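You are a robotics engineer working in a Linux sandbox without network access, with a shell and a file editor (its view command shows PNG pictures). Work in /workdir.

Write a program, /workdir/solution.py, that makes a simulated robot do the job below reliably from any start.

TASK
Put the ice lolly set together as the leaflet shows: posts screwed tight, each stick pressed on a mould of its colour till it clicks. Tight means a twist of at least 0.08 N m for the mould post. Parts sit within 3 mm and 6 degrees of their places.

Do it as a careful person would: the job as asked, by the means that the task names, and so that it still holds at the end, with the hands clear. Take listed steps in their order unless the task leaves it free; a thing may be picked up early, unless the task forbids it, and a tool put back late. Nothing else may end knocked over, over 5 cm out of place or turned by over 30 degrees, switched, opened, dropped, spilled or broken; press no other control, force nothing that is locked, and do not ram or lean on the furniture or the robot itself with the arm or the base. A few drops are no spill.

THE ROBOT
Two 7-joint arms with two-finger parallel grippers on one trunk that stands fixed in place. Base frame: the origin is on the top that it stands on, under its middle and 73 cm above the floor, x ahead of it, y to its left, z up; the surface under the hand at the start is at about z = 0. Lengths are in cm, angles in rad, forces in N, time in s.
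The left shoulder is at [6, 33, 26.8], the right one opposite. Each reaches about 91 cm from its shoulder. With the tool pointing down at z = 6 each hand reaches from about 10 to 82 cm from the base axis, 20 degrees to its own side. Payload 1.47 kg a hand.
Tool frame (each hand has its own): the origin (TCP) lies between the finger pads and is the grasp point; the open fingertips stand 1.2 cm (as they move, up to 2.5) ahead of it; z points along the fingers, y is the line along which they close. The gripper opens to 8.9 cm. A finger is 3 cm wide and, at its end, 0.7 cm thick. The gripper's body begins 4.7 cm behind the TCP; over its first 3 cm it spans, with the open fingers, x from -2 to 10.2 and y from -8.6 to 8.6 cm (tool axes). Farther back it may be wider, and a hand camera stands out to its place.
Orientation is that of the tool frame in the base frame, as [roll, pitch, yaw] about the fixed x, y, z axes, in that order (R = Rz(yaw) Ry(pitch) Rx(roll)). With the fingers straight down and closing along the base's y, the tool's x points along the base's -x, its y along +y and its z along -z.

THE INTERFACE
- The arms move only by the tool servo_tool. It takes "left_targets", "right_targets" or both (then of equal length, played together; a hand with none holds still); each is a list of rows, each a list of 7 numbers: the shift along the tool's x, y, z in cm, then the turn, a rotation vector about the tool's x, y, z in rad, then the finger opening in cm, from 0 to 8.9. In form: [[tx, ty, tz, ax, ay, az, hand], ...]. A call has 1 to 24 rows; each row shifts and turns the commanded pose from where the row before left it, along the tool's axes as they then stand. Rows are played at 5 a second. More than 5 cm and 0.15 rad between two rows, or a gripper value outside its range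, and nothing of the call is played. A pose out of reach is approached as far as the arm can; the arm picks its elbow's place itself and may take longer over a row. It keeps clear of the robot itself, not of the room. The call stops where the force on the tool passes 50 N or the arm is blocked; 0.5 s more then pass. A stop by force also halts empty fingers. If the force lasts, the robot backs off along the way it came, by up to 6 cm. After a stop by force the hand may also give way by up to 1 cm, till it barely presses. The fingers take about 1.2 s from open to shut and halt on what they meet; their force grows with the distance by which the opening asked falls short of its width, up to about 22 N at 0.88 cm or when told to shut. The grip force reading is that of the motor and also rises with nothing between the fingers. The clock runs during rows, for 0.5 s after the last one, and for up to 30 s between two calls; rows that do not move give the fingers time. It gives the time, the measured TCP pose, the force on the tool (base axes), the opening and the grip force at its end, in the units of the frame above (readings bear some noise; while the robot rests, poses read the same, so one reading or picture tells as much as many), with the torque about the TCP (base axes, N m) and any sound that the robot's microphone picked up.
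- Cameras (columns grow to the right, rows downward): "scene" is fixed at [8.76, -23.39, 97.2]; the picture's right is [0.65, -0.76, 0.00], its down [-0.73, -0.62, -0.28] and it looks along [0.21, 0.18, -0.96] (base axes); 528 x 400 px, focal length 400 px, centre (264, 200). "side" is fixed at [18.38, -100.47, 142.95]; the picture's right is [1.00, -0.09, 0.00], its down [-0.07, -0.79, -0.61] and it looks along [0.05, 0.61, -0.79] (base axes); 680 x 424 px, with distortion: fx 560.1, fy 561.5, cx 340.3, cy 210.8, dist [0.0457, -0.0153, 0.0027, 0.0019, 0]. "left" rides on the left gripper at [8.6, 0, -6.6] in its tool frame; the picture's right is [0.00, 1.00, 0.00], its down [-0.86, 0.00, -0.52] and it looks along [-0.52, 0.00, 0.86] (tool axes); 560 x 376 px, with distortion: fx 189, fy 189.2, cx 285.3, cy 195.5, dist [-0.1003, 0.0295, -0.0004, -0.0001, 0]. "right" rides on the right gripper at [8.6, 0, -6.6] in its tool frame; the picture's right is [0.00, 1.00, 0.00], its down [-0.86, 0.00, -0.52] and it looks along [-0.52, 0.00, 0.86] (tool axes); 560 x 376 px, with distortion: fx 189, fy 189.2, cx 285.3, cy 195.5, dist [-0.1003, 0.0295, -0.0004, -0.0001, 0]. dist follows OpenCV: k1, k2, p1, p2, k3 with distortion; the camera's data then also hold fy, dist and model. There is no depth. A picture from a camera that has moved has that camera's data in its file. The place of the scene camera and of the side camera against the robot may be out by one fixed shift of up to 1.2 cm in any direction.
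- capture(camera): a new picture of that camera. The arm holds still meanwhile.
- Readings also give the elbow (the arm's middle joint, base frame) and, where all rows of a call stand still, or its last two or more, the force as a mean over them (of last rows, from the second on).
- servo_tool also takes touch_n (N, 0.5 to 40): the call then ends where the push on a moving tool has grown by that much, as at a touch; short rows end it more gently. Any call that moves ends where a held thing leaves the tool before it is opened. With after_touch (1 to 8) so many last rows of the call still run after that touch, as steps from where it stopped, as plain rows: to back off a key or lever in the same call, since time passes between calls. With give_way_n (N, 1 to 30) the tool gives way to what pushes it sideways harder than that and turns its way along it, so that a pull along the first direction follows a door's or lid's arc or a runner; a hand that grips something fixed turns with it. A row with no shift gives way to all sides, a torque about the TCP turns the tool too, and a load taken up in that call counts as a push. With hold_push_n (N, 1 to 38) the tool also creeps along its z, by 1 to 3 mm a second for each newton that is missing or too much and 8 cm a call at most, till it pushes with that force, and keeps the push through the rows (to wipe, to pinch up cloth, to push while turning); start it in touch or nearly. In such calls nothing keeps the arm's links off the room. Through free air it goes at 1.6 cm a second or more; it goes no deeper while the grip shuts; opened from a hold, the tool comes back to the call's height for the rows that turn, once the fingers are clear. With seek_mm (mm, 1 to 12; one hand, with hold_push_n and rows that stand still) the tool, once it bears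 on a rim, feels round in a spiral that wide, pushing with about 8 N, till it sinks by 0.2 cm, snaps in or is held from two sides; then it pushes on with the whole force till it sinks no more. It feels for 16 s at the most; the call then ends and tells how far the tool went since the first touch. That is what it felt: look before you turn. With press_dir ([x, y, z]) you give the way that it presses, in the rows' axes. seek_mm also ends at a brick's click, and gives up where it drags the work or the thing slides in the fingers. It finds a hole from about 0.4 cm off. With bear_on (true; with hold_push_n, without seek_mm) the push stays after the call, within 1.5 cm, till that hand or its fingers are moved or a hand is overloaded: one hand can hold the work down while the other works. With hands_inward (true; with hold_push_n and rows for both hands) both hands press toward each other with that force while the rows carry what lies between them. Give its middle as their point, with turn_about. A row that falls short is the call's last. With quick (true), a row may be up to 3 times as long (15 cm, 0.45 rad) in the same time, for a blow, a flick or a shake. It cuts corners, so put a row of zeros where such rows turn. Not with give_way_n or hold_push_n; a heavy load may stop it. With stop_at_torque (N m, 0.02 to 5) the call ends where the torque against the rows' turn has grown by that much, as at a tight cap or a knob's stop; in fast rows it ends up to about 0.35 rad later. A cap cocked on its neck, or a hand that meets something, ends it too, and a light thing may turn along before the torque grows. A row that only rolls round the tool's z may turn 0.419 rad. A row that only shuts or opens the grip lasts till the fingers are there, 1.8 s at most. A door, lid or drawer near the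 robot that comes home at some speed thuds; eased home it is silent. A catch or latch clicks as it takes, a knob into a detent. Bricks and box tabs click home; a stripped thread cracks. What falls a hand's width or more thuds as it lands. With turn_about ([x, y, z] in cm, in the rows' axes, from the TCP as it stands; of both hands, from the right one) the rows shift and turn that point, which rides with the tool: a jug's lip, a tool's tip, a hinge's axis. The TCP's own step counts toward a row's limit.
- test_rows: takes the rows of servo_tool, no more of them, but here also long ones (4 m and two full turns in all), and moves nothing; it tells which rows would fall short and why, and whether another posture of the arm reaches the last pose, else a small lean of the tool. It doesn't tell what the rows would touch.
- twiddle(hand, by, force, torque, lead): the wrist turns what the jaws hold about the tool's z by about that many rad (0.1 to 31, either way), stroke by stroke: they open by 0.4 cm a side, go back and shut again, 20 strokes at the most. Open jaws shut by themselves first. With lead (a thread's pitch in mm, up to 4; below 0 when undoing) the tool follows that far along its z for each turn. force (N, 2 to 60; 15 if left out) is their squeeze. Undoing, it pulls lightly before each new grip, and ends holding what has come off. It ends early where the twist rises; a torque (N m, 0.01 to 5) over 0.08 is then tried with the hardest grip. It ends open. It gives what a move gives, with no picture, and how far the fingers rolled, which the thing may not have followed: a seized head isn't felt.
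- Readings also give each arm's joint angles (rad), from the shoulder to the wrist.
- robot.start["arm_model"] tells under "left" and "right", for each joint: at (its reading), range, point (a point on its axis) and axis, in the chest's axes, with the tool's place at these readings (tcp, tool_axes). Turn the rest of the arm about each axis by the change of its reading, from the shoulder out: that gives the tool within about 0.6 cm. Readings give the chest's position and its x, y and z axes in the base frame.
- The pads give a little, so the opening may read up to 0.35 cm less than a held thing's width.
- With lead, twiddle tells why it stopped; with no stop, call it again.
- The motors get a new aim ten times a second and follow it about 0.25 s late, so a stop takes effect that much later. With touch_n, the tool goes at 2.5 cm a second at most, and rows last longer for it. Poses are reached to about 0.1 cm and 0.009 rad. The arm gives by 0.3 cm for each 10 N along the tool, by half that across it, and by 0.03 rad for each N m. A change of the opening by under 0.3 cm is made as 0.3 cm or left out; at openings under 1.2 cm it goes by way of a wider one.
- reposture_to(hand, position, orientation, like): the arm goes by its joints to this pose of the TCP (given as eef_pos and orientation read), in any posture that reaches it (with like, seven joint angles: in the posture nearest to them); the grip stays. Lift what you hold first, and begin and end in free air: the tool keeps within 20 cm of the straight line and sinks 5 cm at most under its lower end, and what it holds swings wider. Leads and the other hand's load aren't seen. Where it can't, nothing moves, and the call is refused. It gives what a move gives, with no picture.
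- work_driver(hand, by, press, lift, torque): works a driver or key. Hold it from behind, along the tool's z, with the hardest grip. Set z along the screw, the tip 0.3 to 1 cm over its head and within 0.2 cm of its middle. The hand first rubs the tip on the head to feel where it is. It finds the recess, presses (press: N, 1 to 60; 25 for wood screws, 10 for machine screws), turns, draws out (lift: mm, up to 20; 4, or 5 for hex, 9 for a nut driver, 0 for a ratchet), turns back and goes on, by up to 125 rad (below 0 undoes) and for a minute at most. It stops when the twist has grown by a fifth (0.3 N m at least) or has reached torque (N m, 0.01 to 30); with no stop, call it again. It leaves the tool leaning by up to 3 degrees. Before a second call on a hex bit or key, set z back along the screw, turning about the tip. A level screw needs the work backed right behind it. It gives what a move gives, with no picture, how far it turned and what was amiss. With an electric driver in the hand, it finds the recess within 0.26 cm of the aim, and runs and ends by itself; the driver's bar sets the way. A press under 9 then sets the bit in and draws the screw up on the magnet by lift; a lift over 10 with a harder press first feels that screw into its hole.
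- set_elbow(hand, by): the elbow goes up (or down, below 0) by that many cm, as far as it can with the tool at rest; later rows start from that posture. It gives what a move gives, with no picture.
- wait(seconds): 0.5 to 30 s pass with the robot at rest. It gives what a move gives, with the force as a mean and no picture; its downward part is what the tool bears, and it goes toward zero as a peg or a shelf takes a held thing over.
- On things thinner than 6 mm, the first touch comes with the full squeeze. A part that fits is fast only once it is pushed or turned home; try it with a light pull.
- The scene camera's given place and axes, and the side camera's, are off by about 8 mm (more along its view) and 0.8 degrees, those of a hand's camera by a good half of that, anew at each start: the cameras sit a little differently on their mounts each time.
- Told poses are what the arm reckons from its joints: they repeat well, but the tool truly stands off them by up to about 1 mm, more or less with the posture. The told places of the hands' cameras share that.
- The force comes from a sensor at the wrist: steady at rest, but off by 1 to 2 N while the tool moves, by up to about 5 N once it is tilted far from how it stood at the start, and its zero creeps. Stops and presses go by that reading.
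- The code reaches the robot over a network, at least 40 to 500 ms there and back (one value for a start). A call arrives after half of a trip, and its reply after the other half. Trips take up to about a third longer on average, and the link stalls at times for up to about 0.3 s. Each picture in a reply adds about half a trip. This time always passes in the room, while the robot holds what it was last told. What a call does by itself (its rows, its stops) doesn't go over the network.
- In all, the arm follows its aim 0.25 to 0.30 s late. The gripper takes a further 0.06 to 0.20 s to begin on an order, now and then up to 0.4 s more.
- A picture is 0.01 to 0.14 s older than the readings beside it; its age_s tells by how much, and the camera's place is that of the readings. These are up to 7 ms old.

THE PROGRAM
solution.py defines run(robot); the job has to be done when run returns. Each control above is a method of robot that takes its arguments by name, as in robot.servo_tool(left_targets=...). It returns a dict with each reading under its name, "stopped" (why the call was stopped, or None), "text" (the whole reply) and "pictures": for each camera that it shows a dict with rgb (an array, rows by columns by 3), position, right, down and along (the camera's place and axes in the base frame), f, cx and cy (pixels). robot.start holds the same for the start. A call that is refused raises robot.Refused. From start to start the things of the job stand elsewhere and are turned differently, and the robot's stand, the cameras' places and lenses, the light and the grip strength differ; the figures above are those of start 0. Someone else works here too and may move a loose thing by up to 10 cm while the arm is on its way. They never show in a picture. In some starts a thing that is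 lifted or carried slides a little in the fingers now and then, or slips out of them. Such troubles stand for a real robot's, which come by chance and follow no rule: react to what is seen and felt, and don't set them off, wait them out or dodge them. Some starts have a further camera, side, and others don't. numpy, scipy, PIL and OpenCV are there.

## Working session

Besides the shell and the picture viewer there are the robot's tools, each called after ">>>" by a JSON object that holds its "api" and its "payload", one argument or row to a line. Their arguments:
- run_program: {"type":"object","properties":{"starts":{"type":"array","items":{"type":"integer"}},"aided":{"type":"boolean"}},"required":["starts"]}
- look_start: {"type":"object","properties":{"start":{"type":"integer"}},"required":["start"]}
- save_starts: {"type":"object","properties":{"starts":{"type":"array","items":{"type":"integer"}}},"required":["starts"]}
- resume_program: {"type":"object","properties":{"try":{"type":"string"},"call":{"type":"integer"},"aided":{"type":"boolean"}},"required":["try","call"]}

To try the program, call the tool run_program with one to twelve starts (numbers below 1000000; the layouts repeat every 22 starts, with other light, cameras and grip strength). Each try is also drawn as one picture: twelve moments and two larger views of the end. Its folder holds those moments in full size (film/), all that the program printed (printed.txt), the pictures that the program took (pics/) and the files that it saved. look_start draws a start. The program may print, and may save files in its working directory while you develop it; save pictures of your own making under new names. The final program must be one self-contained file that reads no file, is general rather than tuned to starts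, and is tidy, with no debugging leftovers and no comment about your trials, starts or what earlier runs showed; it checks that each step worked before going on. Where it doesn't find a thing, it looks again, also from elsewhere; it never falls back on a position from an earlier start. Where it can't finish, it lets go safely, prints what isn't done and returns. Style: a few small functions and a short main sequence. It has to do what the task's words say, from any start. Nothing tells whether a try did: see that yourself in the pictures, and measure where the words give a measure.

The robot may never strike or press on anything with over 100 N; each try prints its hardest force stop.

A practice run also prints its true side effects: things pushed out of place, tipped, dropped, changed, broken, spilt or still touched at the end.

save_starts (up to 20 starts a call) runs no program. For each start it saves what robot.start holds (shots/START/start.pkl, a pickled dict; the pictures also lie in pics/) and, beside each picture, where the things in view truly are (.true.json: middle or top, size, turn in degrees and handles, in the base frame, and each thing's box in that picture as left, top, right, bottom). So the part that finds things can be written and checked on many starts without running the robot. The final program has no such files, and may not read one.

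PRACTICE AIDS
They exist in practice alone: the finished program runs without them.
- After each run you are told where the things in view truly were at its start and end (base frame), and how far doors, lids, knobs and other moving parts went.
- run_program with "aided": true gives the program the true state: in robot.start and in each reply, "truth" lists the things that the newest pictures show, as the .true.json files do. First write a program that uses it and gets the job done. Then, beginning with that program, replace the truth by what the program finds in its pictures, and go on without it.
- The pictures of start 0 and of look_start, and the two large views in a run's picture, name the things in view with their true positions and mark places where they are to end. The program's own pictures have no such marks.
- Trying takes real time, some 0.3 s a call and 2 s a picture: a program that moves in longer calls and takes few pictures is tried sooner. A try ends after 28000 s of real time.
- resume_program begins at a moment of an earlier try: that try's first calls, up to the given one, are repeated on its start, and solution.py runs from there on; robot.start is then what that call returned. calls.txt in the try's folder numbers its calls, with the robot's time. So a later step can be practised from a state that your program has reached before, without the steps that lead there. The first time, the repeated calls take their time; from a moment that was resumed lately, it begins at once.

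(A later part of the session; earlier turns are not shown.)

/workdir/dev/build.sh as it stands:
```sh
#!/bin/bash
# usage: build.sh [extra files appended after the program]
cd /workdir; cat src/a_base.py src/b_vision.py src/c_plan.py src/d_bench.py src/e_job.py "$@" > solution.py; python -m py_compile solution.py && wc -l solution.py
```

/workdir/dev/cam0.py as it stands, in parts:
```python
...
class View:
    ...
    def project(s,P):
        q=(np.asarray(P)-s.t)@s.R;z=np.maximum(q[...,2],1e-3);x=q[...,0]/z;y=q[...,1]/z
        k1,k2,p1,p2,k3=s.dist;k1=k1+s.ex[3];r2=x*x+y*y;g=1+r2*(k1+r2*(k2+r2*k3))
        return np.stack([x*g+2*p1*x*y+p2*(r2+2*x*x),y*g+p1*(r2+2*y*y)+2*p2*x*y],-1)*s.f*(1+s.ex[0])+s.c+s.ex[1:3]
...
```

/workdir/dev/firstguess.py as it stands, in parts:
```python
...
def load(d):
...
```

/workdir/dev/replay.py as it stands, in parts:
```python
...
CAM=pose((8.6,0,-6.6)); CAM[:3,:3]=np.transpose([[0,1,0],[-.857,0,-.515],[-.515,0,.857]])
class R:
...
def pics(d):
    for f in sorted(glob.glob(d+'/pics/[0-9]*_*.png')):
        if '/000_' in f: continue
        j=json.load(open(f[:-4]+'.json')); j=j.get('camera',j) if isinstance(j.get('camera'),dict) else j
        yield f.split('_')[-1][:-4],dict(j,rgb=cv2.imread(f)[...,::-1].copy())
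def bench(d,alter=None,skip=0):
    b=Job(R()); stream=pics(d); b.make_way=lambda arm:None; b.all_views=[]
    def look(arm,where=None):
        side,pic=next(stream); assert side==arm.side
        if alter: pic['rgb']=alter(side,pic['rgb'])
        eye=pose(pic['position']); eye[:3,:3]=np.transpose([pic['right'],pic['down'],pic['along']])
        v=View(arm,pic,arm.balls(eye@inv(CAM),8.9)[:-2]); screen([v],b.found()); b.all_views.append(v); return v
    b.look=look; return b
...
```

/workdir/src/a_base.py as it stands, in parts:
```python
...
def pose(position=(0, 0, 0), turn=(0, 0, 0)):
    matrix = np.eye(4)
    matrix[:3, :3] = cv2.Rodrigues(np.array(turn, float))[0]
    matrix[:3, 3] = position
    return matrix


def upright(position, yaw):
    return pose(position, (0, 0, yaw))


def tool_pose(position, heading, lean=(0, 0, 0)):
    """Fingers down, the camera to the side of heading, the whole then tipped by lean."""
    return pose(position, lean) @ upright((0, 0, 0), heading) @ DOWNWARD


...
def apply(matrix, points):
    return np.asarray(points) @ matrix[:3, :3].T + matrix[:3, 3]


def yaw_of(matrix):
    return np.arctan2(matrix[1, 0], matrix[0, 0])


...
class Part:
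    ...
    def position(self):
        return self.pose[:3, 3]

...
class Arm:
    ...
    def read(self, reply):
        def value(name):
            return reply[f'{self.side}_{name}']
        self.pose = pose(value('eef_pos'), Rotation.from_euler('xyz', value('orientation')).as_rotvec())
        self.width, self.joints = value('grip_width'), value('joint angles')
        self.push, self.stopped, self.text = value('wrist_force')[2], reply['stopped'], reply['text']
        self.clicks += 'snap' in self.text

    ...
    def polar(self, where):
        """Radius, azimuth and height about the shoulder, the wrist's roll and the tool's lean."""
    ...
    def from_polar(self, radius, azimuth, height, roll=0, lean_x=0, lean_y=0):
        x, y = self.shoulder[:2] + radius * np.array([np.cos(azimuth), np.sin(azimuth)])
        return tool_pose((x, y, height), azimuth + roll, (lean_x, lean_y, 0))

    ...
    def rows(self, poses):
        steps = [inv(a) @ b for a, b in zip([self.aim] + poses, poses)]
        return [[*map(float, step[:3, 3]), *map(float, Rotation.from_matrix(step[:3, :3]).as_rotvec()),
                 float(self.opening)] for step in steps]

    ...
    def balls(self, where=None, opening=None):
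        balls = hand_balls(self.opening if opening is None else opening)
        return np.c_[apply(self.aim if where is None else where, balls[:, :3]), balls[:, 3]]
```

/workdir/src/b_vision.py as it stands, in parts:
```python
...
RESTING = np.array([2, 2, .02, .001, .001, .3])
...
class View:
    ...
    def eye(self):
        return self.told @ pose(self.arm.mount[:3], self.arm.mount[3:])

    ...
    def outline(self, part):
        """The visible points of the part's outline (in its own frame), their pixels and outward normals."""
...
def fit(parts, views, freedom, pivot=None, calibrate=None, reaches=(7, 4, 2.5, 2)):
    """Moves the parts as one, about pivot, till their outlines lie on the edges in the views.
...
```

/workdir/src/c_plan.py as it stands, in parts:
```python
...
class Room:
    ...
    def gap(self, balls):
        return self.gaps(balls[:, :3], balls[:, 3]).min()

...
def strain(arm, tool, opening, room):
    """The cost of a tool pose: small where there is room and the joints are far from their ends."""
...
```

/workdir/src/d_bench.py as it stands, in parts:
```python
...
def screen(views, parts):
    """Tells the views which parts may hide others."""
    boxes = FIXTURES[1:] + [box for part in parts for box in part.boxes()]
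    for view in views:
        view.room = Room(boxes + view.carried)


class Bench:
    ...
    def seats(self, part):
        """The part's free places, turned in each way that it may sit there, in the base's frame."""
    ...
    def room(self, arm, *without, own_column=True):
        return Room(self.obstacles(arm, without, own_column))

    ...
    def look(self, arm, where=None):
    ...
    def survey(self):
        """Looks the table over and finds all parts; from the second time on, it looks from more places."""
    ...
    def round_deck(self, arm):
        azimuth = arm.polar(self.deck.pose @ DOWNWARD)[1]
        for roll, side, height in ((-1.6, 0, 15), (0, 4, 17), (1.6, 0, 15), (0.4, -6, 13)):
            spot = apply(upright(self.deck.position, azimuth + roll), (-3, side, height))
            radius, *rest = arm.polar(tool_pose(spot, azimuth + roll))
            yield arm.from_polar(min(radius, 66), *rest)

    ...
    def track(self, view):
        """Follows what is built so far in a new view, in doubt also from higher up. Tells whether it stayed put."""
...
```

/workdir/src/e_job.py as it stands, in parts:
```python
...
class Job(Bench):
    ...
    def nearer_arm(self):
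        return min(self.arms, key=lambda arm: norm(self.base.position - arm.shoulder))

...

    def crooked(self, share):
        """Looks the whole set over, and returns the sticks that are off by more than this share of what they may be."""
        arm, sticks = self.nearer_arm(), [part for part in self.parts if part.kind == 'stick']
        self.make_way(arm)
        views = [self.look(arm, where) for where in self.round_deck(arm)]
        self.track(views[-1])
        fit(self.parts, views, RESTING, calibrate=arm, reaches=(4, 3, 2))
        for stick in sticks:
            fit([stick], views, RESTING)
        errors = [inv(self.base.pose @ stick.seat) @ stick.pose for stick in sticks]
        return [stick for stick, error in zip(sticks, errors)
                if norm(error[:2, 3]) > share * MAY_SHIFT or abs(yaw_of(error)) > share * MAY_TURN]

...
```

View /workdir/v/last257.png

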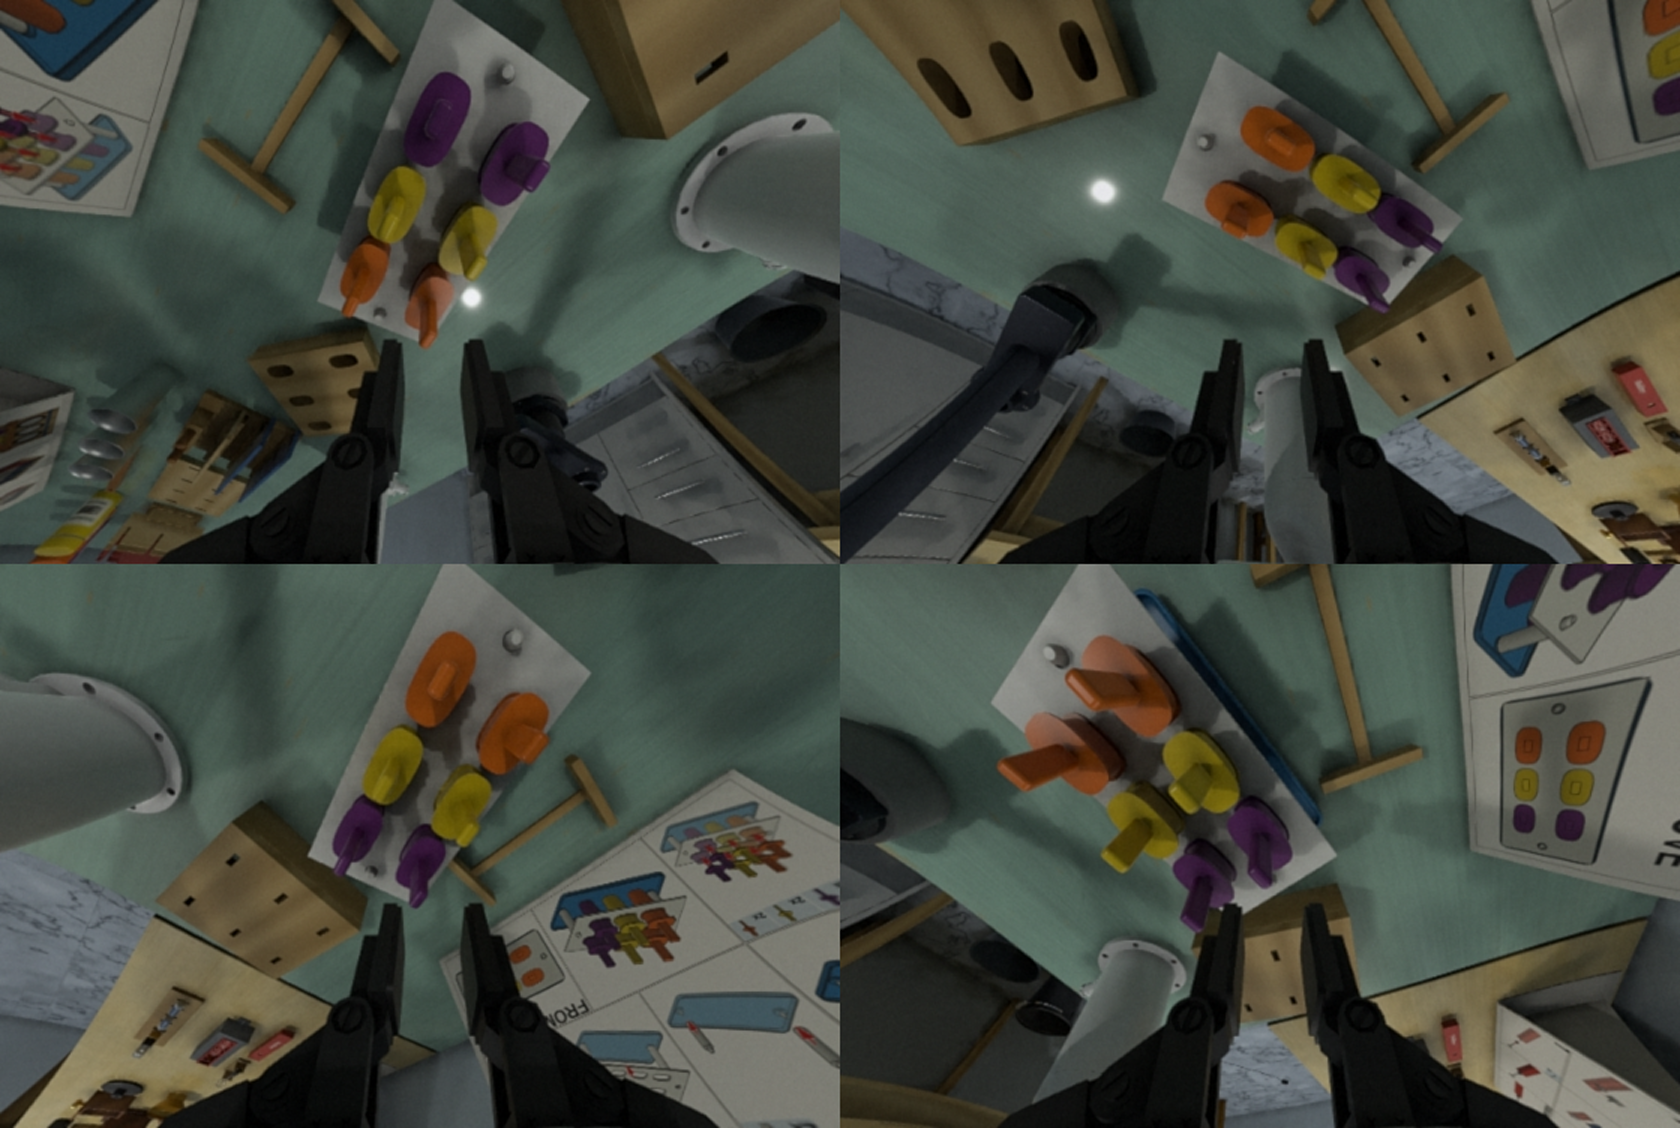

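```bash
cd /workdir; cat > dev/insp.py <<'E'
"""offline replay of the last inspection; stores views and truth for experiments"""
import sys; sys.path.insert(0,'/workdir/dev')
from replay import *
import os
RUNS={}
for f,pre in(('ends2','081'),('ends3','082'),('ends4','083')):
    for line in open(f'/workdir/dev/{f}.txt'):
        RUNS[f'/workdir/runs/{pre}_start'+line.split('|')[0]]=line
def truth(line):
    name, base, deck, moulds, posts, sticks = line.split('|')
    num = lambda s, n: np.array(s.split(), float).reshape(-1, n)
    b=num(base,3)[0]; p=num(posts,2); c=(b[:2]+p.sum(0))/3
    yp=np.degrees(np.arctan2(*(p[1]-p[0])[::-1])); yaw=np.radians(np.clip(yp,b[2]-.5,b[2]+.5))
    return upright((*c,0),yaw+np.pi),num(deck,3)[0],num(moulds,3),num(sticks,3),p
def setup(d,back=0):
    f=f'/tmp/cal_{d.split("/")[-1]}.pkl'
    if not os.path.exists(f):
        b=bench(d)
        try: b.survey()
        except Exception: return None
        pickle.dump([(a.mount,a.white) for a in b.arms],open(f,'wb'))
    b=Job(R())
    for a,(m,w) in zip(b.arms,pickle.load(open(f,'rb'))): a.mount,a.white=m,w
    T,*_=truth(RUNS[d]); b.base.pose=T
    for p in b.parts[1:]:
        p.seat=b.seats(p)[0]; p.pose=T@p.seat; p.placed=True
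    views=[]
    for side,pic in list(pics(d))[-4-back:][:4]:
        arm=getattr(b,side); eye=pose(pic['position']); eye[:3,:3]=np.transpose([pic['right'],pic['down'],pic['along']])
        views.append(View(arm,pic,arm.balls(eye@inv(CAM),2.2)[:-2]))
    screen(views,b.parts); return b,arm,views
def true_offsets(d,b):
    T,deck,moulds,sticks,posts=truth(RUNS[d]); out={}
    for kind,rows in(('stick',sticks),('mould',moulds),('deck',deck[None]),('post',posts)):
        l=apply(inv(T),np.c_[rows[:,:2],np.zeros(len(rows))])[:,:2]
        out[kind]=np.array([10*min((l-p.seat[:2,3]),key=norm) for p in b.parts if p.kind==kind])
    return out
if __name__=='__main__':
  E=[];DD=[]
  for d in RUNS:
    if not (r:=setup(d)): continue
    b,arm,views=r; tr=true_offsets(d,b); sticks=[p for p in b.parts if p.kind=='stick']
    fit(b.parts,views,RESTING,calibrate=arm,reaches=(7,4,3,2)); fit(b.parts, views, RESTING, calibrate=arm, reaches=(4, 3, 2))
    for s in sticks: fit([s],views,RESTING)
    seen=np.array([10*(apply(inv(b.base.pose),s.position)-s.seat[:3,3])[:2] for s in sticks])
    fit([b.deck],views,RESTING,reaches=(3,2)); dk=10*apply(inv(b.base.pose),b.deck.position)[:2]
    e=tr['stick']-seen; E.append(e); DD.append(np.r_[e.mean(0),tr['deck'][0],dk])
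    print(d[-12:],'seen max %.1f true max %.1f'%(norm(seen,axis=1).max(),norm(tr['stick'],axis=1).max()),'seen x',seen[:,0],'y',seen[:,1],'mean err',e.mean(0),'deck true',tr['deck'][0],'deck seen',dk)
  E=np.array(E); print('mean',E.mean((0,1)).round(2).tolist(),'sd common',E.mean(1).std(0).round(2).tolist(),'sd within',(E-E.mean(1,keepdims=True)).std((0,1)).round(2).tolist())
E
python dev/insp.py
```

```text
081_start240 seen max 1.8 true max 2.7 seen x [-0.5  1.7  0.3  0.1  0.1  0.8] y [-0.2  0.4 -0.8  0.3 -0.7  0.6] mean err [ 0.6 -0.4] deck true [ 0.4 -0.9] deck seen [-0.   0.1]
081_start241 seen max 1.3 true max 1.4 seen x [ 0.7  0.2 -0.7  0.7  0.3  0.2] y [-1.1  0.4  0.2 -0.3 -0.8 -0.4] mean err [-0.3 -0.4] deck true [-0.3 -0.7] deck seen [-0.1  0.1]
081_start242 seen max 1.1 true max 1.7 seen x [ 0.6  0.1  0.3 -0.9  0.8  0.5] y [-0.1  0.5 -0.7  0.5 -0.8  0.7] mean err [-0.7 -0. ] deck true [-0.  -0.7] deck seen [-0.  -0.1]
081_start243 seen max 1.4 true max 1.4 seen x [ 0.1  0.7  0.5 -0.   1.2  0.1] y [-0.1  0.9  0.1 -0.5 -0.6  0.8] mean err [-0.7  0.4] deck true [-0.3  0.1] deck seen [-0.1 -0. ]
081_start244 seen max 1.0 true max 1.9 seen x [ 0.1  0.1 -0.5  0.4 -0.5  0.3] y [-0.5 -0.1 -0.8 -0.6 -0.5  0.4] mean err [-0.8  1. ] deck true [-1.  1.] deck seen [0.  0.1]
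081_start245 seen max 1.0 true max 1.8 seen x [ 0.4 -0.9  0.7 -0.3 -0.3  0.9] y [-0.6  0.3 -0.8 -0.9 -0.6  0.2] mean err [-0.8  0.3] deck true [-1.  -0.2] deck seen [-0.   0.1]
082_start246 seen max 0.8 true max 1.1 seen x [0.3 0.1 0.3 0.1 0.2 0.4] y [-0.6  0.5 -0.3 -0.2 -0.8  0.2] mean err [-0.5 -0.2] deck true [-0.9 -0.8] deck seen [-0.1 -0. ]
082_start247 seen max 1.5 true max 2.2 seen x [ 0.4 -1.2 -0.7 -0.8 -0.1 -0.4] y [-0.5  0.8 -0.1  0.5 -0.1  0.7] mean err [-1. -0.] deck true [-1.  -0.7] deck seen [ 0. -0.]
082_start248 seen max 0.9 true max 1.0 seen x [-0.4 -0.   0.1  0.7  0.1  0.2] y [-0.5 -0.2 -0.4 -0.6 -0.6  0.6] mean err [-0.1  0.5] deck true [ 0.3 -0.4] deck seen [-0.   0.1]
082_start249 seen max 1.3 true max 1.6 seen x [ 0.5  0.1 -0.8 -0.2  1.3 -0.1] y [-0.3  0.7 -0.1 -0.2  0.1 -0.7] mean err [0.  1.1] deck true [-0.   1.1] deck seen [-0.  0.]
082_start250 seen max 1.4 true max 1.5 seen x [ 1.4  0.2 -1.  -0.2  0.1  0.9] y [-0.   0.9 -0.1 -0.4 -0.3 -0.3] mean err [-0.4  0. ] deck true [-0.7 -0.1] deck seen [-0.  0.]
082_start252 seen max 1.0 true max 1.6 seen x [-0.9  0.3  0.4  0.8  0.3 -0.1] y [-0.5 -0.4 -0.1  0.5 -0.4 -0.2] mean err [-0.3  0.7] deck true [0.  0.7] deck seen [-0.   0.1]
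082_start253 seen max 1.2 true max 1.5 seen x [ 0.  -0.1 -0.1  0.3  0.6 -0.2] y [ 0.5  1.2 -0.2 -0.5 -0.6  0.2] mean err [-1.1 -0.1] deck true [-0.7  0. ] deck seen [0. 0.]
082_start254 seen max 0.7 true max 1.7 seen x [ 0.3 -0.6 -0.5  0.7  0.4  0.4] y [-0.5 -0.1 -0.3 -0.  -0.2  0.5] mean err [-0.8  0.9] deck true [-0.9  0.4] deck seen [-0.1  0.1]
083_start246 seen max 1.1 true max 1.5 seen x [-0.1 -1.  -0.2 -0.2  0.2  0.6] y [ 0.4 -0.3 -0.3 -0.6 -0.2 -0.3] mean err [-1.   0.3] deck true [-0.4  0.3] deck seen [0.1 0.2]
083_start255 seen max 1.3 true max 3.1 seen x [ 0.7 -0.8 -1.1 -1.2 -0.1 -0.9] y [ 0.2 -0.3 -0.7  0.  -0.5 -0.3] mean err [-0.9  0.4] deck true [-0.3  0.7] deck seen [0.1 0.1]
083_start256 seen max 1.1 true max 1.6 seen x [-0.6  1.  -0.6  0.4 -0.   0.1] y [-0.2 -0.5  0.1  0.2 -0.5 -0.1] mean err [-0.9  0.4] deck true [-0.7  0.4] deck seen [0.1 0. ]
083_start257 seen max 1.8 true max 2.9 seen x [-0.2 -1.1 -0.8 -0.3  0.6  1.7] y [-0.4 -0.9  0.2 -0.2  0.3  0.4] mean err [-1.2  1.4] deck true [-0.5  0.8] deck seen [0.1 0. ]
083_start258 seen max 1.3 true max 2.2 seen x [ 0.   0.7  0.4 -0.2 -0.1  0.7] y [-0.5  1.  -0.6 -0.3 -0.2  0.1] mean err [ 0.9 -0.3] deck true [ 0.9 -0.5] deck seen [-0.1  0. ]
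083_start259 seen max 1.0 true max 1.6 seen x [-0.3  0.1  0.1 -0.6 -0.   0.4] y [-0.1 -0.2  0.3  0.7 -0.4  0.2] mean err [-0.4 -0.3] deck true [-0.6 -0.3] deck seen [-0.   0.1]
mean [-0.52, 0.29] sd common [0.54, 0.52] sd within [0.42, 0.44]
```

```bash
cd /workdir; cat > dev/insp2.py <<'E'
import sys; sys.path.insert(0,'/workdir/dev')
from insp import *
rows=[];crops=[]
for d in RUNS:
    if not (r:=setup(d)): continue
    b,arm,views=r; tr=true_offsets(d,b); sticks=[p for p in b.parts if p.kind=='stick']; posts=b.parts[-2:]
    fit(b.parts,views,RESTING,calibrate=arm,reaches=(7,4,3,2)); fit(b.parts, views, RESTING, calibrate=arm, reaches=(4, 3, 2))
    for s in sticks: fit([s],views,RESTING)
    T=b.base.pose.copy(); seen=np.array([10*(apply(inv(T),s.position)-s.seat[:3,3])[:2] for s in sticks])
    e=(tr['stick']-seen).mean(0)
    n=[len(v.outline(p)[0]) for v in views for p in posts]
    q=fit(posts,views,RESTING,pivot=T,reaches=(2.5,2,2)); pin=-10*apply(inv(T),np.mean([p.position for p in posts],0))[:2]
    fit([b.base],views,RESTING,reaches=(3,2)); rim=-10*apply(inv(T),b.base.position)[:2]
    print(d[-12:],'deck by truth',e,'by pins',pin,'q %.2f'%q,n,'by rim',rim,[len(v.outline(b.base)[0]) for v in views]); rows.append(np.r_[e,pin,rim])
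    if len(crops)<6:
        row=[]
        for v in views:
            for p in posts:
                c=v.project(apply(p.pose,[(0,0,7)]))[0]; x,y=np.clip(c.astype(int),16,(543,359)); im=cv2.resize(v.picture['rgb'][y-16:y+16,x-16:x+16,::-1],None,fx=6,fy=6,interpolation=cv2.INTER_CUBIC)
                for px in v.outline(p)[1]: cv2.circle(im,tuple(((px-(x-16,y-16)+.5)*6).astype(int)),1,(0,0,255),-1)
                row.append(im)
        crops.append(np.hstack(row))
rows=np.array(rows); print('pins - truth',(rows[:,2:4]-rows[:,:2]).mean(0).round(2).tolist(),(rows[:,2:4]-rows[:,:2]).std(0).round(2).tolist(),'rim',(rows[:,4:]-rows[:,:2]).mean(0).round(2).tolist(),(rows[:,4:]-rows[:,:2]).std(0).round(2).tolist())
cv2.imwrite('/workdir/v/pins.png',np.vstack(crops))
E
python dev/insp2.py
```

```text
081_start240 deck by truth [ 0.6 -0.4] by pins [-6.1  0.1] q 0.37 [2, 0, 1, 0, 0, 3, 5, 0] by rim [1.3 0.2] [0, 70, 59, 71]
081_start241 deck by truth [-0.3 -0.4] by pins [-0.  -0.8] q 0.04 [3, 0, 0, 3, 0, 3, 2, 0] by rim [-1.3  0.2] [9, 0, 0, 78]
081_start242 deck by truth [-0.7 -0. ] by pins [-6.9  1.7] q 0.30 [3, 0, 0, 3, 0, 3, 0, 0] by rim [-0.8  0.1] [64, 0, 65, 74]
081_start243 deck by truth [-0.7  0.4] by pins [-0.6  3. ] q 0.14 [3, 0, 0, 2, 0, 3, 3, 0] by rim [-0.9  1.1] [0, 0, 0, 80]
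081_start244 deck by truth [-0.8  1. ] by pins [0.3 9.6] q 0.00 [2, 0, 0, 3, 0, 2, 0, 2] by rim [-1.1  1.9] [68, 0, 34, 78]
081_start245 deck by truth [-0.8  0.3] by pins [-0.2  2. ] q 0.08 [2, 0, 0, 3, 0, 3, 4, 0] by rim [-2.1  1.6] [0, 0, 0, 78]
082_start246 deck by truth [-0.5 -0.2] by pins [-0.2 -1.2] q 0.07 [3, 0, 0, 3, 0, 3, 0, 2] by rim [-1.  -0.5] [66, 0, 66, 71]
082_start247 deck by truth [-1. -0.] by pins [2.2 5.2] q 0.16 [3, 0, 0, 3, 0, 3, 5, 2] by rim [-0.1  1. ] [0, 0, 0, 84]
082_start248 deck by truth [-0.1  0.5] by pins [-7.4  2.2] q 0.35 [0, 0, 0, 2, 0, 0, 3, 2] by rim [-1.1  2.5] [0, 61, 0, 80]
082_start249 deck by truth [0.  1.1] by pins [ 1.1 -0.1] q 0.01 [2, 0, 0, 2, 0, 2, 3, 2] by rim [0.2 2.8] [0, 61, 0, 83]
082_start250 deck by truth [-0.4  0. ] by pins [-4.5  6.2] q 0.19 [2, 0, 0, 3, 0, 2, 0, 2] by rim [-0.3  0.2] [0, 64, 0, 82]
082_start252 deck by truth [-0.3  0.7] by pins [5.5 0.5] q 0.21 [1, 0, 0, 2, 0, 2, 2, 0] by rim [-0.9  1.6] [0, 65, 0, 79]
082_start253 deck by truth [-1.1 -0.1] by pins [-1.   0.7] q 0.08 [3, 0, 0, 3, 0, 2, 0, 1] by rim [-1.   1.4] [66, 0, 0, 76]
082_start254 deck by truth [-0.8  0.9] by pins [-5.5 -1.6] q 0.27 [1, 0, 0, 2, 0, 2, 5, 0] by rim [-0.5  1.9] [0, 68, 0, 75]
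083_start246 deck by truth [-1.   0.3] by pins [8.4 1.2] q 0.50 [3, 0, 0, 3, 0, 3, 0, 2] by rim [-1.6  0.4] [66, 0, 66, 72]
083_start255 deck by truth [-0.9  0.4] by pins [-0.3  0.3] q 0.05 [3, 0, 0, 3, 0, 3, 3, 2] by rim [-0.5  1.6] [0, 26, 0, 83]
083_start256 deck by truth [-0.9  0.4] by pins [-0.7 -0.5] q 0.16 [3, 0, 1, 0, 0, 3, 5, 0] by rim [-0.8  1.7] [0, 70, 71, 0]
083_start257 deck by truth [-1.2  1.4] by pins [-1.4  0.6] q 0.12 [3, 0, 0, 3, 0, 3, 5, 1] by rim [-1.4  3.5] [0, 0, 0, 84]
083_start258 deck by truth [ 0.9 -0.3] by pins [ 0.7 -0.1] q 0.06 [3, 0, 0, 3, 0, 3, 6, 0] by rim [1.  0.7] [0, 0, 0, 80]
083_start259 deck by truth [-0.4 -0.3] by pins [ 6.1 -3.6] q 0.27 [3, 0, 0, 2, 0, 3, 4, 0] by rim [0.  0.9] [0, 69, 0, 75]
pins - truth [-0.01, 0.97] [4.2, 2.81] rim [-0.14, 0.95] [0.57, 0.61]
```

View /workdir/v/pins.png

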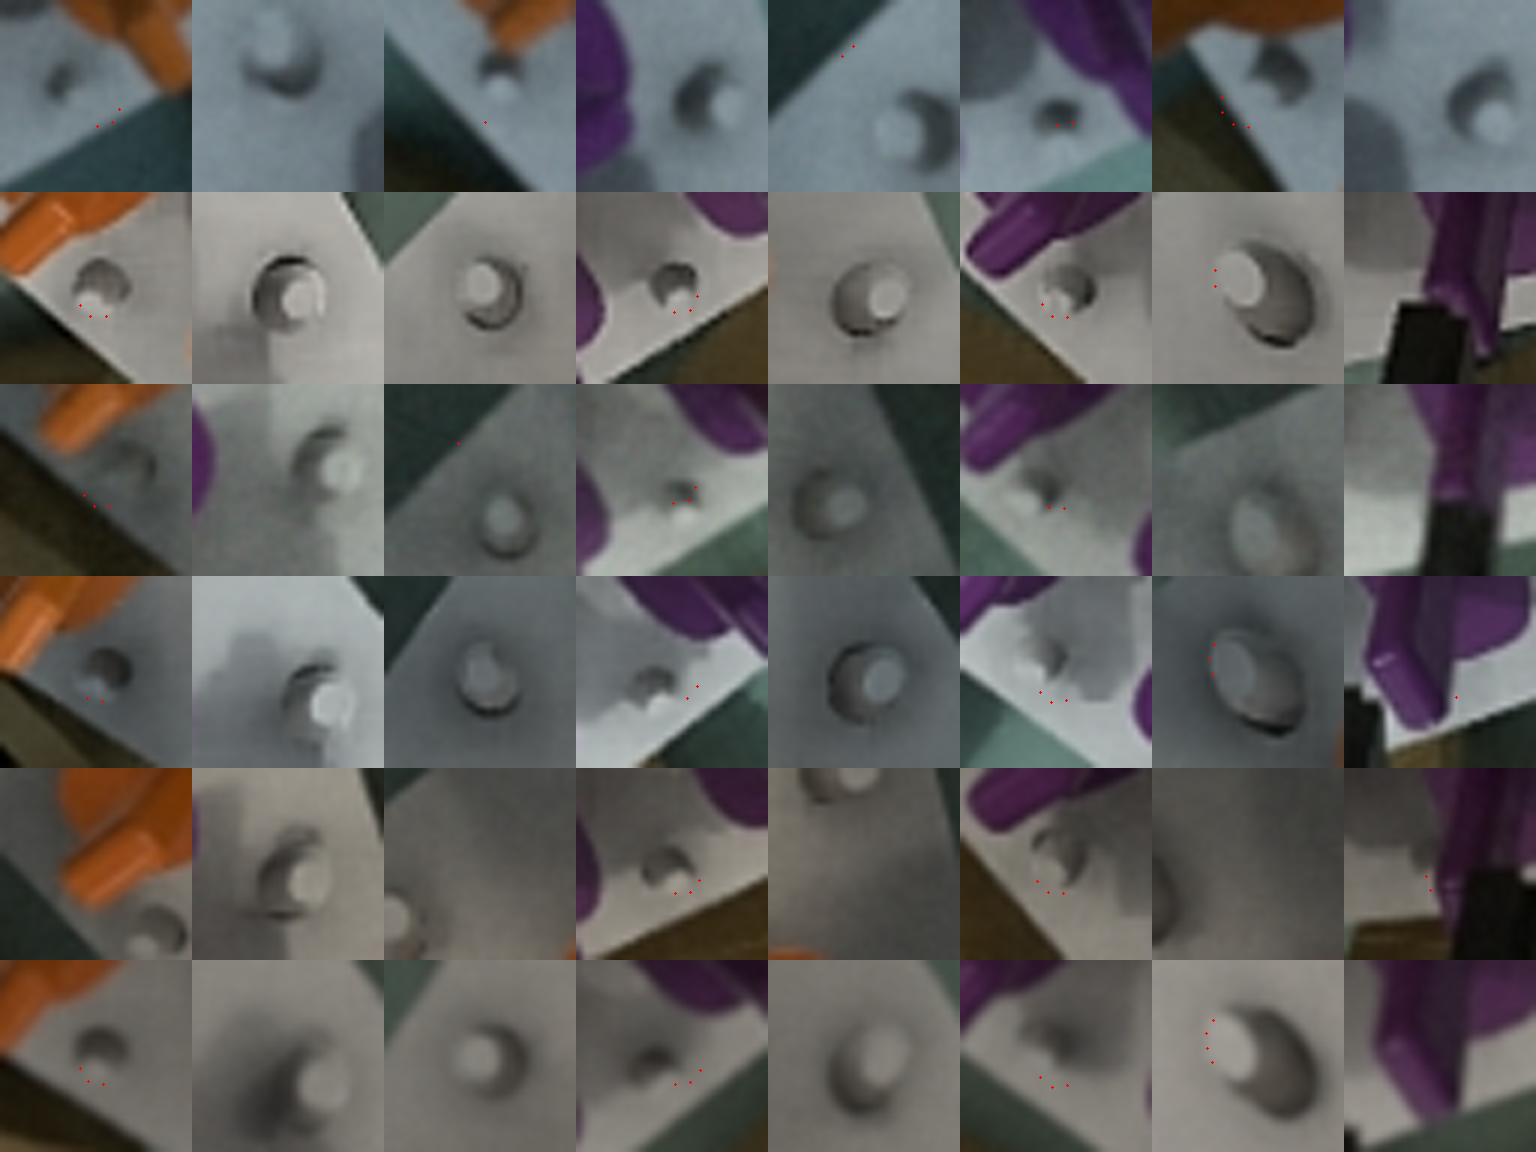

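```bash
cd /workdir; cat > dev/insp3.py <<'E'
import sys; sys.path.insert(0,'/workdir/dev')
from insp import *
for d in RUNS:
    calls=[l.split()[3] for l in open(d+'/calls.txt')]; n=0; starts=[]
    for i,c in enumerate(calls):
        if c=='capture':
            if calls[i:i+7]==['capture','servo_tool']*3+['capture'] and n>40: starts.append(n)
            n+=1
    starts=[s for s in starts if s+1 not in starts]
    if len(starts)<2: print(d[-12:],'one inspection'); continue
    for s in starts:
        if not (r:=setup(d,n-s-4)): continue
        b,arm,views=r; sticks=[p for p in b.parts if p.kind=='stick']
        fit(b.parts,views,RESTING,calibrate=arm,reaches=(12,7,4,3,2)); fit(b.parts, views, RESTING, calibrate=arm, reaches=(4, 3, 2))
        for k in sticks: fit([k],views,RESTING)
        er=[inv(b.base.pose@k.seat)@k.pose for k in sticks]
        print(d[-12:],s,arm.side,'base',b.base.position[:2].round(2).tolist(),'%.1f'%np.degrees(yaw_of(b.base.pose)),' '.join('%s(%+.1f %+.1f %+.0f)'%('*' if norm(e[:2,3])>.15 or abs(yaw_of(e))>.052 else ' ',*10*e[:2,3],np.degrees(yaw_of(e))) for e in er))
E
python dev/insp3.py
```

```text
081_start240 66 left base [25.34, 2.56] 68.3 *(+1.0 -1.0 +3)  (+1.5 -0.2 -0) *(-2.1 -0.3 +2)  (+0.3 +0.1 +1)  (+0.3 -1.0 -2)  (+1.1 +0.4 +1)
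081_start240 74 left base [25.44, 2.52] 68.2  (-0.5 -0.2 +3) *(+1.7 +0.4 -1)  (+0.3 -0.8 -1)  (+0.0 +0.3 -1)  (+0.1 -0.7 -2)  (+0.8 +0.6 +1)
081_start241 61 right base [26.37, -11.97] 84.5  (+0.8 -1.1 +1)  (+0.3 +0.4 -0)  (-0.6 +0.2 +1)  (+0.7 -0.4 -3) *(+0.5 -0.8 -3)  (+0.1 -0.4 -1)
081_start241 67 right base [26.36, -12.03] 84.7  (+0.7 -1.1 +1)  (+0.2 +0.4 -0)  (-0.7 +0.2 +1)  (+0.7 -0.3 -3)  (+0.3 -0.8 -1)  (+0.2 -0.4 -1)
081_start242 58 right base [29.24, -0.95] 93.8  (+0.5 -0.0 +1)  (-0.2 +0.6 -1)  (+0.2 -0.8 +0)  (-1.1 +0.4 +0)  (+0.9 -0.8 -1)  (+1.3 -0.4 +3)
081_start242 64 right base [29.24, -0.95] 93.9  (+0.6 -0.1 +2)  (+0.0 +0.6 -0)  (+0.3 -0.7 +1)  (-0.9 +0.5 +0)  (+0.8 -0.8 -1)  (+0.5 +0.7 +0)
081_start243 58 right base [30.67, -0.85] 99.9  (+0.1 -0.2 +1)  (+0.6 +0.8 +1)  (+0.6 +0.0 +1)  (-0.1 -0.5 +1)  (+1.0 -0.6 -2) *(+2.1 +0.4 +2)
081_start243 64 right base [30.66, -0.85] 99.9  (+0.2 -0.1 +1)  (+0.7 +0.9 +2)  (+0.5 +0.1 +1)  (-0.0 -0.5 +1)  (+1.2 -0.6 -1)  (+0.1 +0.8 -0)
081_start244 59 right base [24.86, -0.87] 91.0  (+0.1 -0.3 +1) *(+1.1 +1.0 -0)  (-0.4 -0.8 +0)  (+0.3 -0.4 +1) *(-1.5 -1.0 -1)  (+0.3 +0.6 -0)
081_start244 67 right base [24.8, -0.86] 91.0  (+0.1 -0.5 +1)  (+0.1 -0.1 -1)  (-0.5 -0.8 -0)  (+0.4 -0.6 -0)  (-0.5 -0.5 -1)  (+0.3 +0.5 -1)
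081_start245 one inspection
082_start246 one inspection
082_start247 one inspection
082_start248 one inspection
082_start249 one inspection
082_start250 one inspection
082_start252 one inspection
082_start253 one inspection
082_start254 one inspection
083_start246 one inspection
083_start255 one inspection
083_start256 one inspection
083_start257 60 right base [28.53, -11.9] 103.2  (-0.2 -0.0 +2) *(-1.2 -1.0 -0) *(-1.9 -1.2 -0) *(-1.1 -1.1 +1) *(+0.3 -0.8 -3) *(+2.1 +1.0 -1)
083_start257 72 right base [28.55, -12.07] 103.0  (-0.2 -0.5 +3)  (-1.1 -0.9 -1)  (-0.8 +0.2 -1)  (-0.3 -0.2 -0) *(+0.6 +0.3 -3) *(+1.7 +0.4 +0)
083_start258 one inspection
083_start259 65 left base [26.1, 2.01] 59.7 *(+1.1 -1.2 +3)  (+1.5 -0.1 -0)  (-0.3 -0.2 -1)  (-0.6 +0.8 +0)  (-0.0 -0.5 -1)  (+0.4 -0.0 -1)
083_start259 73 left base [26.25, 1.95] 59.4 *(-0.3 -0.1 +3)  (+0.1 -0.3 -1)  (+0.1 +0.3 -1)  (-0.6 +0.7 +1)  (-0.0 -0.4 -1)  (+0.4 +0.2 -1)
```

```bash
cd /workdir; cat > dev/endviews.py <<'E'
import sys; sys.path.insert(0,'/workdir/dev')
from insp import *
lines=[l for f in('ends','ends2','ends3','ends4') for l in open(f'/workdir/dev/{f}.txt') if l.count('|')==5]
for line in sorted(lines,key=lambda l:int(l.split('|')[0])%22):
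    b=Job(R()); T,*_=truth(line); b.base.pose=T; arm=b.nearer_arm(); out=[]
    b.leaflet_foot=np.array([45.,T[1,3],0])
    for end in(1,-1):
        spot=apply(T,(12*end,0,20)); radius,azimuth,height,roll,_,_=arm.polar(tool_pose(spot,yaw_of(T)+(end<0)*np.pi))
        t=arm.from_polar(max(radius,21),azimuth,height,np.clip(roll,-2,2))
        cam=apply(inv(T)@t,(8.6,0,-6.6))
        out.append('r %4.1f roll %+.2f cam %s gap %.1f strain %.1f'%(radius,roll,cam,b.room(arm).gap(arm.balls(t,2.2)),strain(arm,t,2.2,b.room(arm))))
    print(line.split('|')[0],int(line.split('|')[0])%22,line.split('|')[1].ljust(16),arm.side[0],*out,sep=' | ')
E
python dev/endviews.py
```

```text
242 | 0 | 29.2 -0.9 -87    | r | r 49.5 roll +0.53 cam [20.6 -0.  26.6] gap 16.5 strain 0.0 | r 31.2 roll -2.22 cam [-20.4  -1.8  26.6] gap 16.5 strain 0.0
221 | 1 | 30.4 -1.0 -80    | r | r 49.2 roll +0.64 cam [20.6 -0.  26.6] gap 16.5 strain 0.0 | r 33.3 roll -2.05 cam [-20.6  -0.4  26.6] gap 16.5 strain 0.0
243 | 1 | 30.7 -0.7 -80    | r | r 49.7 roll +0.64 cam [20.6  0.  26.6] gap 16.5 strain 0.0 | r 33.6 roll -2.06 cam [-20.6  -0.5  26.6] gap 16.5 strain 0.0
222 | 2 | 26.6 -0.9 -100   | r | r 49.4 roll +0.30 cam [20.6  0.  26.6] gap 16.5 strain 0.0 | r 27.5 roll -2.57 cam [-19.2  -4.7  26.6] gap 14.2 strain 0.0
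244 | 2 | 24.9 -0.8 -89    | r | r 48.0 roll +0.42 cam [20.6 -0.  26.6] gap 15.0 strain 0.0 | r 27.8 roll -2.36 cam [-20.   -3.1  26.6] gap 14.5 strain 0.0
223 | 3 | 25.2 -10.3 -82   | r | r 38.8 roll +0.61 cam [20.6  0.  26.6] gap 14.4 strain 0.0 | r 23.5 roll -1.91 cam [-20.6   0.   26.6] gap 10.0 strain 0.0
245 | 3 | 25.3 -10.2 -82   | r | r 38.8 roll +0.61 cam [20.6 -0.  26.6] gap 14.4 strain 0.0 | r 23.7 roll -1.90 cam [-20.6  -0.   26.6] gap 10.2 strain 0.0
224 | 4 | 27.5 -6.2 -101   | r | r 45.3 roll +0.36 cam [20.6 -0.  26.6] gap 16.5 strain 0.0 | r 24.4 roll -2.42 cam [-19.8  -3.5  26.6] gap 11.1 strain 0.0
246 | 4 | 26.9 -5.7 -97    | r | r 45.2 roll +0.39 cam [20.6 -0.  26.6] gap 16.5 strain 0.0 | r 24.8 roll -2.37 cam [-20.   -3.1  26.6] gap 11.5 strain 0.0
246 | 4 | 27.1 -5.5 -94    | r | r 45.2 roll +0.43 cam [20.6  0.  26.6] gap 16.5 strain 0.0 | r 25.5 roll -2.30 cam [-20.2  -2.6  26.6] gap 12.2 strain 0.0
225 | 5 | 28.1 -20.3 -88   | r | r 32.8 roll +0.76 cam [20.6 -0.  26.6] gap 16.5 strain 0.0 | r 22.5 roll -1.57 cam [-20.6   0.   26.6] gap 8.6 strain 0.0
247 | 5 | 28.0 -20.6 -90   | r | r 32.8 roll +0.74 cam [20.6 -0.  26.6] gap 16.5 strain 0.0 | r 22.1 roll -1.58 cam [-20.6  -0.   26.6] gap 8.2 strain 0.0
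226 | 6 | 30.3 -23.0 -85   | r | r 31.9 roll +0.91 cam [20.6  0.  26.6] gap 16.5 strain 0.0 | r 25.5 roll -1.40 cam [-20.6   0.   26.6] gap 11.7 strain 0.0
248 | 6 | 31.0 -22.5 -84   | r | r 32.7 roll +0.91 cam [20.6 -0.  26.6] gap 16.5 strain 0.0 | r 26.2 roll -1.42 cam [-20.6   0.   26.6] gap 12.3 strain 0.0
227 | 7 | 25.3 -20.6 -75   | r | r 29.0 roll +0.85 cam [20.6 -0.  26.6] gap 14.1 strain 0.0 | r 22.3 roll -1.35 cam [-20.6   0.   26.6] gap 8.6 strain 0.0
249 | 7 | 25.0 -20.5 -73   | r | r 28.6 roll +0.87 cam [20.6  0.  26.6] gap 13.4 strain 0.0 | r 22.5 roll -1.32 cam [-20.6  -0.   26.6] gap 8.8 strain 0.0
228 | 8 | 26.4 -32.9 -89   | r | r 23.5 roll +1.05 cam [20.6 -0.  26.6] gap 10.5 strain 0.0 | r 23.7 roll -1.03 cam [-20.6   0.   26.6] gap 10.8 strain 0.0
250 | 8 | 25.8 -32.9 -95   | r | r 24.0 roll +0.96 cam [20.6  0.  26.6] gap 11.3 strain 0.0 | r 22.3 roll -1.09 cam [-20.6   0.   26.6] gap 9.2 strain 0.0
229 | 9 | 25.1 -12.5 -76   | r | r 36.0 roll +0.72 cam [20.6  0.  26.6] gap 13.2 strain 0.0 | r 23.8 roll -1.70 cam [-20.6   0.   26.6] gap 9.9 strain 0.0
251 | 9 | 25.1 -12.2 -77   | r | r 36.4 roll +0.70 cam [20.6  0.  26.6] gap 13.3 strain 0.0 | r 23.7 roll -1.73 cam [-20.6  -0.   26.6] gap 9.9 strain 0.0
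230 | 10 | 25.1 -34.0 -88   | r | r 21.6 roll +1.08 cam [20.6 -0.  26.6] gap 8.5 strain 0.0 | r 23.5 roll -0.94 cam [-20.6   0.   26.6] gap 10.9 strain 0.0
252 | 10 | 25.3 -34.8 -86   | r | r 21.1 roll +1.13 cam [20.6  0.  26.6] gap 7.9 strain 0.0 | r 24.3 roll -0.90 cam [-20.6   0.   26.6] gap 11.8 strain 0.0
231 | 11 | 24.1 -1.3 -90    | r | r 47.3 roll +0.40 cam [20.6 -0.  26.6] gap 14.9 strain 0.0 | r 26.8 roll -2.39 cam [-20.   -3.2  26.6] gap 13.5 strain 0.0
253 | 11 | 24.8 -0.4 -89    | r | r 48.3 roll +0.41 cam [20.6 -0.  26.6] gap 14.7 strain 0.0 | r 28.0 roll -2.37 cam [-20.   -3.1  26.6] gap 14.7 strain 0.0
232 | 12 | 28.0 -33.0 -72   | r | r 21.5 roll +1.33 cam [20.6 -0.  26.6] gap 7.8 strain 0.0 | r 28.2 roll -0.84 cam [-20.6  -0.   26.6] gap 15.4 strain 0.0
254 | 12 | 26.9 -32.3 -68   | r | r 20.3 roll +1.32 cam [20.8 -0.7 26.6] gap 7.3 strain 0.0 | r 27.4 roll -0.80 cam [-20.6   0.   26.6] gap 14.6 strain 0.0
233 | 13 | 26.4 -23.0 -80   | r | r 28.5 roll +0.87 cam [20.6 -0.  26.6] gap 15.9 strain 0.0 | r 22.5 roll -1.32 cam [-20.6  -0.   26.6] gap 8.8 strain 0.0
255 | 13 | 26.9 -23.1 -85   | r | r 29.5 roll +0.83 cam [20.6 -0.  26.6] gap 16.5 strain 0.0 | r 22.1 roll -1.38 cam [-20.6  -0.   26.6] gap 8.3 strain 0.0
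234 | 14 | 30.2 0.5 -89     | l | r 31.6 roll +2.29 cam [20.3 -2.4 26.6] gap 16.5 strain 0.0 | r 50.7 roll -0.49 cam [-20.6   0.   26.6] gap 16.5 strain 0.0
256 | 14 | 30.2 0.4 -87     | l | r 31.4 roll +2.33 cam [20.1 -2.8 26.6] gap 16.5 strain 0.0 | r 51.0 roll -0.46 cam [-20.6  -0.   26.6] gap 16.5 strain 0.0
235 | 15 | 27.0 -12.2 -79   | r | r 37.6 roll +0.71 cam [20.6 -0.  26.6] gap 15.4 strain 0.0 | r 25.0 roll -1.75 cam [-20.6  -0.   26.6] gap 11.2 strain 0.0
257 | 15 | 28.8 -12.0 -76   | r | r 38.2 roll +0.79 cam [20.6  0.  26.6] gap 16.4 strain 0.0 | r 27.2 roll -1.68 cam [-20.6   0.   26.6] gap 13.4 strain 0.0
236 | 16 | 23.9 -10.4 -79   | r | r 37.7 roll +0.62 cam [20.6 -0.  26.6] gap 12.7 strain 0.0 | r 23.0 roll -1.86 cam [-20.6  -0.   26.6] gap 9.3 strain 0.0
258 | 16 | 24.5 -10.2 -79   | r | r 38.2 roll +0.63 cam [20.6  0.  26.6] gap 13.3 strain 0.0 | r 23.5 roll -1.87 cam [-20.6   0.   26.6] gap 9.8 strain 0.0
237 | 17 | 25.7 2.6 -117    | l | r 31.9 roll +1.76 cam [20.6 -0.  26.6] gap 16.5 strain 0.0 | r 43.5 roll -0.80 cam [-20.6   0.   26.6] gap 12.2 strain 0.0
259 | 17 | 26.1 2.1 -120    | l | r 33.3 roll +1.71 cam [20.6 -0.  26.6] gap 16.5 strain 0.0 | r 43.6 roll -0.86 cam [-20.6  -0.   26.6] gap 12.0 strain 0.0
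238 | 18 | 24.9 -13.1 -79   | r | r 35.8 roll +0.67 cam [20.6  0.  26.6] gap 13.6 strain 0.0 | r 22.6 roll -1.75 cam [-20.6  -0.   26.6] gap 8.8 strain 0.0
239 | 19 | 25.3 -1.0 -83    | r | r 47.4 roll +0.51 cam [20.6  0.  26.6] gap 13.8 strain 0.0 | r 29.0 roll -2.21 cam [-20.4  -1.8  26.6] gap 15.7 strain 0.0
240 | 20 | 25.2 2.5 -112    | l | r 30.5 roll +1.88 cam [20.6  0.  26.6] gap 16.5 strain 0.0 | r 44.2 roll -0.72 cam [-20.6   0.   26.6] gap 12.3 strain 0.0
241 | 21 | 26.3 -12.0 -96   | r | r 39.4 roll +0.48 cam [20.6 -0.  26.6] gap 16.5 strain 0.0 | r 21.2 roll -2.11 cam [-20.5  -0.9  26.6] gap 8.0 strain 0.0
```

```bash
cd /workdir; python - <<'E'
p='src/e_job.py'; s=open(p).read()
s=s.replace('''    def crooked(self, share):
''','''    def beyond_ends(self, arm):
        """Tool poses from which the base's two ends are seen under the deck."""
        for turn in (0, np.pi):
            outward = self.base.pose @ upright((0, 0, 0), turn) @ tool_pose((12, 0, 20), 0)
            radius, azimuth, height, roll, _, _ = arm.polar(outward)
            yield arm.from_polar(max(radius, 21), azimuth, height, np.clip(roll, -2, 2))

    def crooked(self, share):
''')
s=s.replace('''        views = [self.look(arm, where) for where in self.round_deck(arm)]
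        self.track(views[-1])
        fit(self.parts, views, RESTING, calibrate=arm, reaches=(4, 3, 2))
        for stick in sticks:
            fit([stick], views, RESTING)
''','''        views = [self.look(arm, where) for where in (*self.beyond_ends(arm), *self.round_deck(arm))]
        self.track(views[-1])
        fit(self.parts, views, RESTING, calibrate=arm, reaches=(4, 3, 2))
        fit([self.base], views[:2], RESTING, reaches=(3, 2))        # the deck has some play on the posts
        for part in (self.deck, *sticks):
            fit([part], views, RESTING)
''')
open(p,'w').write(s)
E
cat > dev/mkprobe.py <<'E'
"""writes dev/extra.py: the finished set of that run as the state; then the given lines"""
import sys,base64; sys.path.insert(0,'/workdir/dev')
from insp import *
states=[]
for d in RUNS:
    r=setup(d)
    if r:
        b=r[0]; calls=open(d+'/calls.txt').read().split('\n')[-2].split()
        states.append((d[-12:],float(calls[1]),b.base.pose,[(a.mount,a.white) for a in b.arms]))
open('/workdir/dev/extra.py','w').write(f'''
import pickle,base64
STATES=pickle.loads(base64.b64decode({base64.b64encode(pickle.dumps(states))!r}))
def run(robot):
    job=Job(robot); name,t,T,cal=min(STATES,key=lambda s:abs(s[1]-robot.start['t'])); print(name,t,robot.start['t'])
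    job.base.pose=T; job.lost=False; job.surveyed=True; job.centre=T[:3,3]+[17,0,0]; job.leaflet_foot=np.array([45.,T[1,3],0])
    for a,(m,w) in zip(job.arms,cal): a.mount,a.white=m,w
    for p in job.parts[1:]: p.seat=job.seats(p)[0]; p.pose=T@p.seat; p.placed=True
    old=job.crooked
    def crooked(share):
        r=old(share); B=inv(job.base.pose); f=lambda p,seat:'(%+.1f %+.1f %+.0f)'%(*10*(inv(seat)@B@p.pose)[:2,3],np.degrees(yaw_of(inv(seat)@B@p.pose)))
        print('base',job.base.position[:2].round(2),round(np.degrees(yaw_of(job.base.pose)),1),'deck',f(job.deck,job.deck.seat),*[' *'[p in r]+f(p,p.seat) for p in job.parts if p.kind=='stick']); return r
    job.crooked=crooked
'''+''.join('    '+l+'\n' for l in sys.argv[1:]))
print(sorted((s[1],s[0]) for s in states))
E
dev/build.sh; python dev/mkprobe.py "job.crooked(1)" "job.retire()"; dev/build.sh dev/extra.py; tail -qn1 runs/083_*/calls.txt
```

```text
1310 solution.py
[(654.8, '082_start248'), (659.6, '083_start256'), (686.1, '082_start250'), (690.7, '082_start253'), (716.8, '082_start252'), (734.4, '083_start258'), (740.5, '081_start243'), (747.7, '081_start245'), (758.2, '081_start242'), (760.1, '083_start257'), (763.5, '083_start255'), (766.1, '082_start247'), (785.2, '081_start244'), (803.5, '083_start246'), (807.6, '081_start240'), (811.8, '082_start254'), (833.4, '081_start241'), (841.3, '083_start259'), (871.9, '082_start246'), (913.0, '082_start249')]
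1325 solution.py
445 803.5 s wait
448 763.5 s wait
450 659.6 s servo_tool
518 760.1 s wait
465 734.4 s wait
486 841.3 s reposture_to
```

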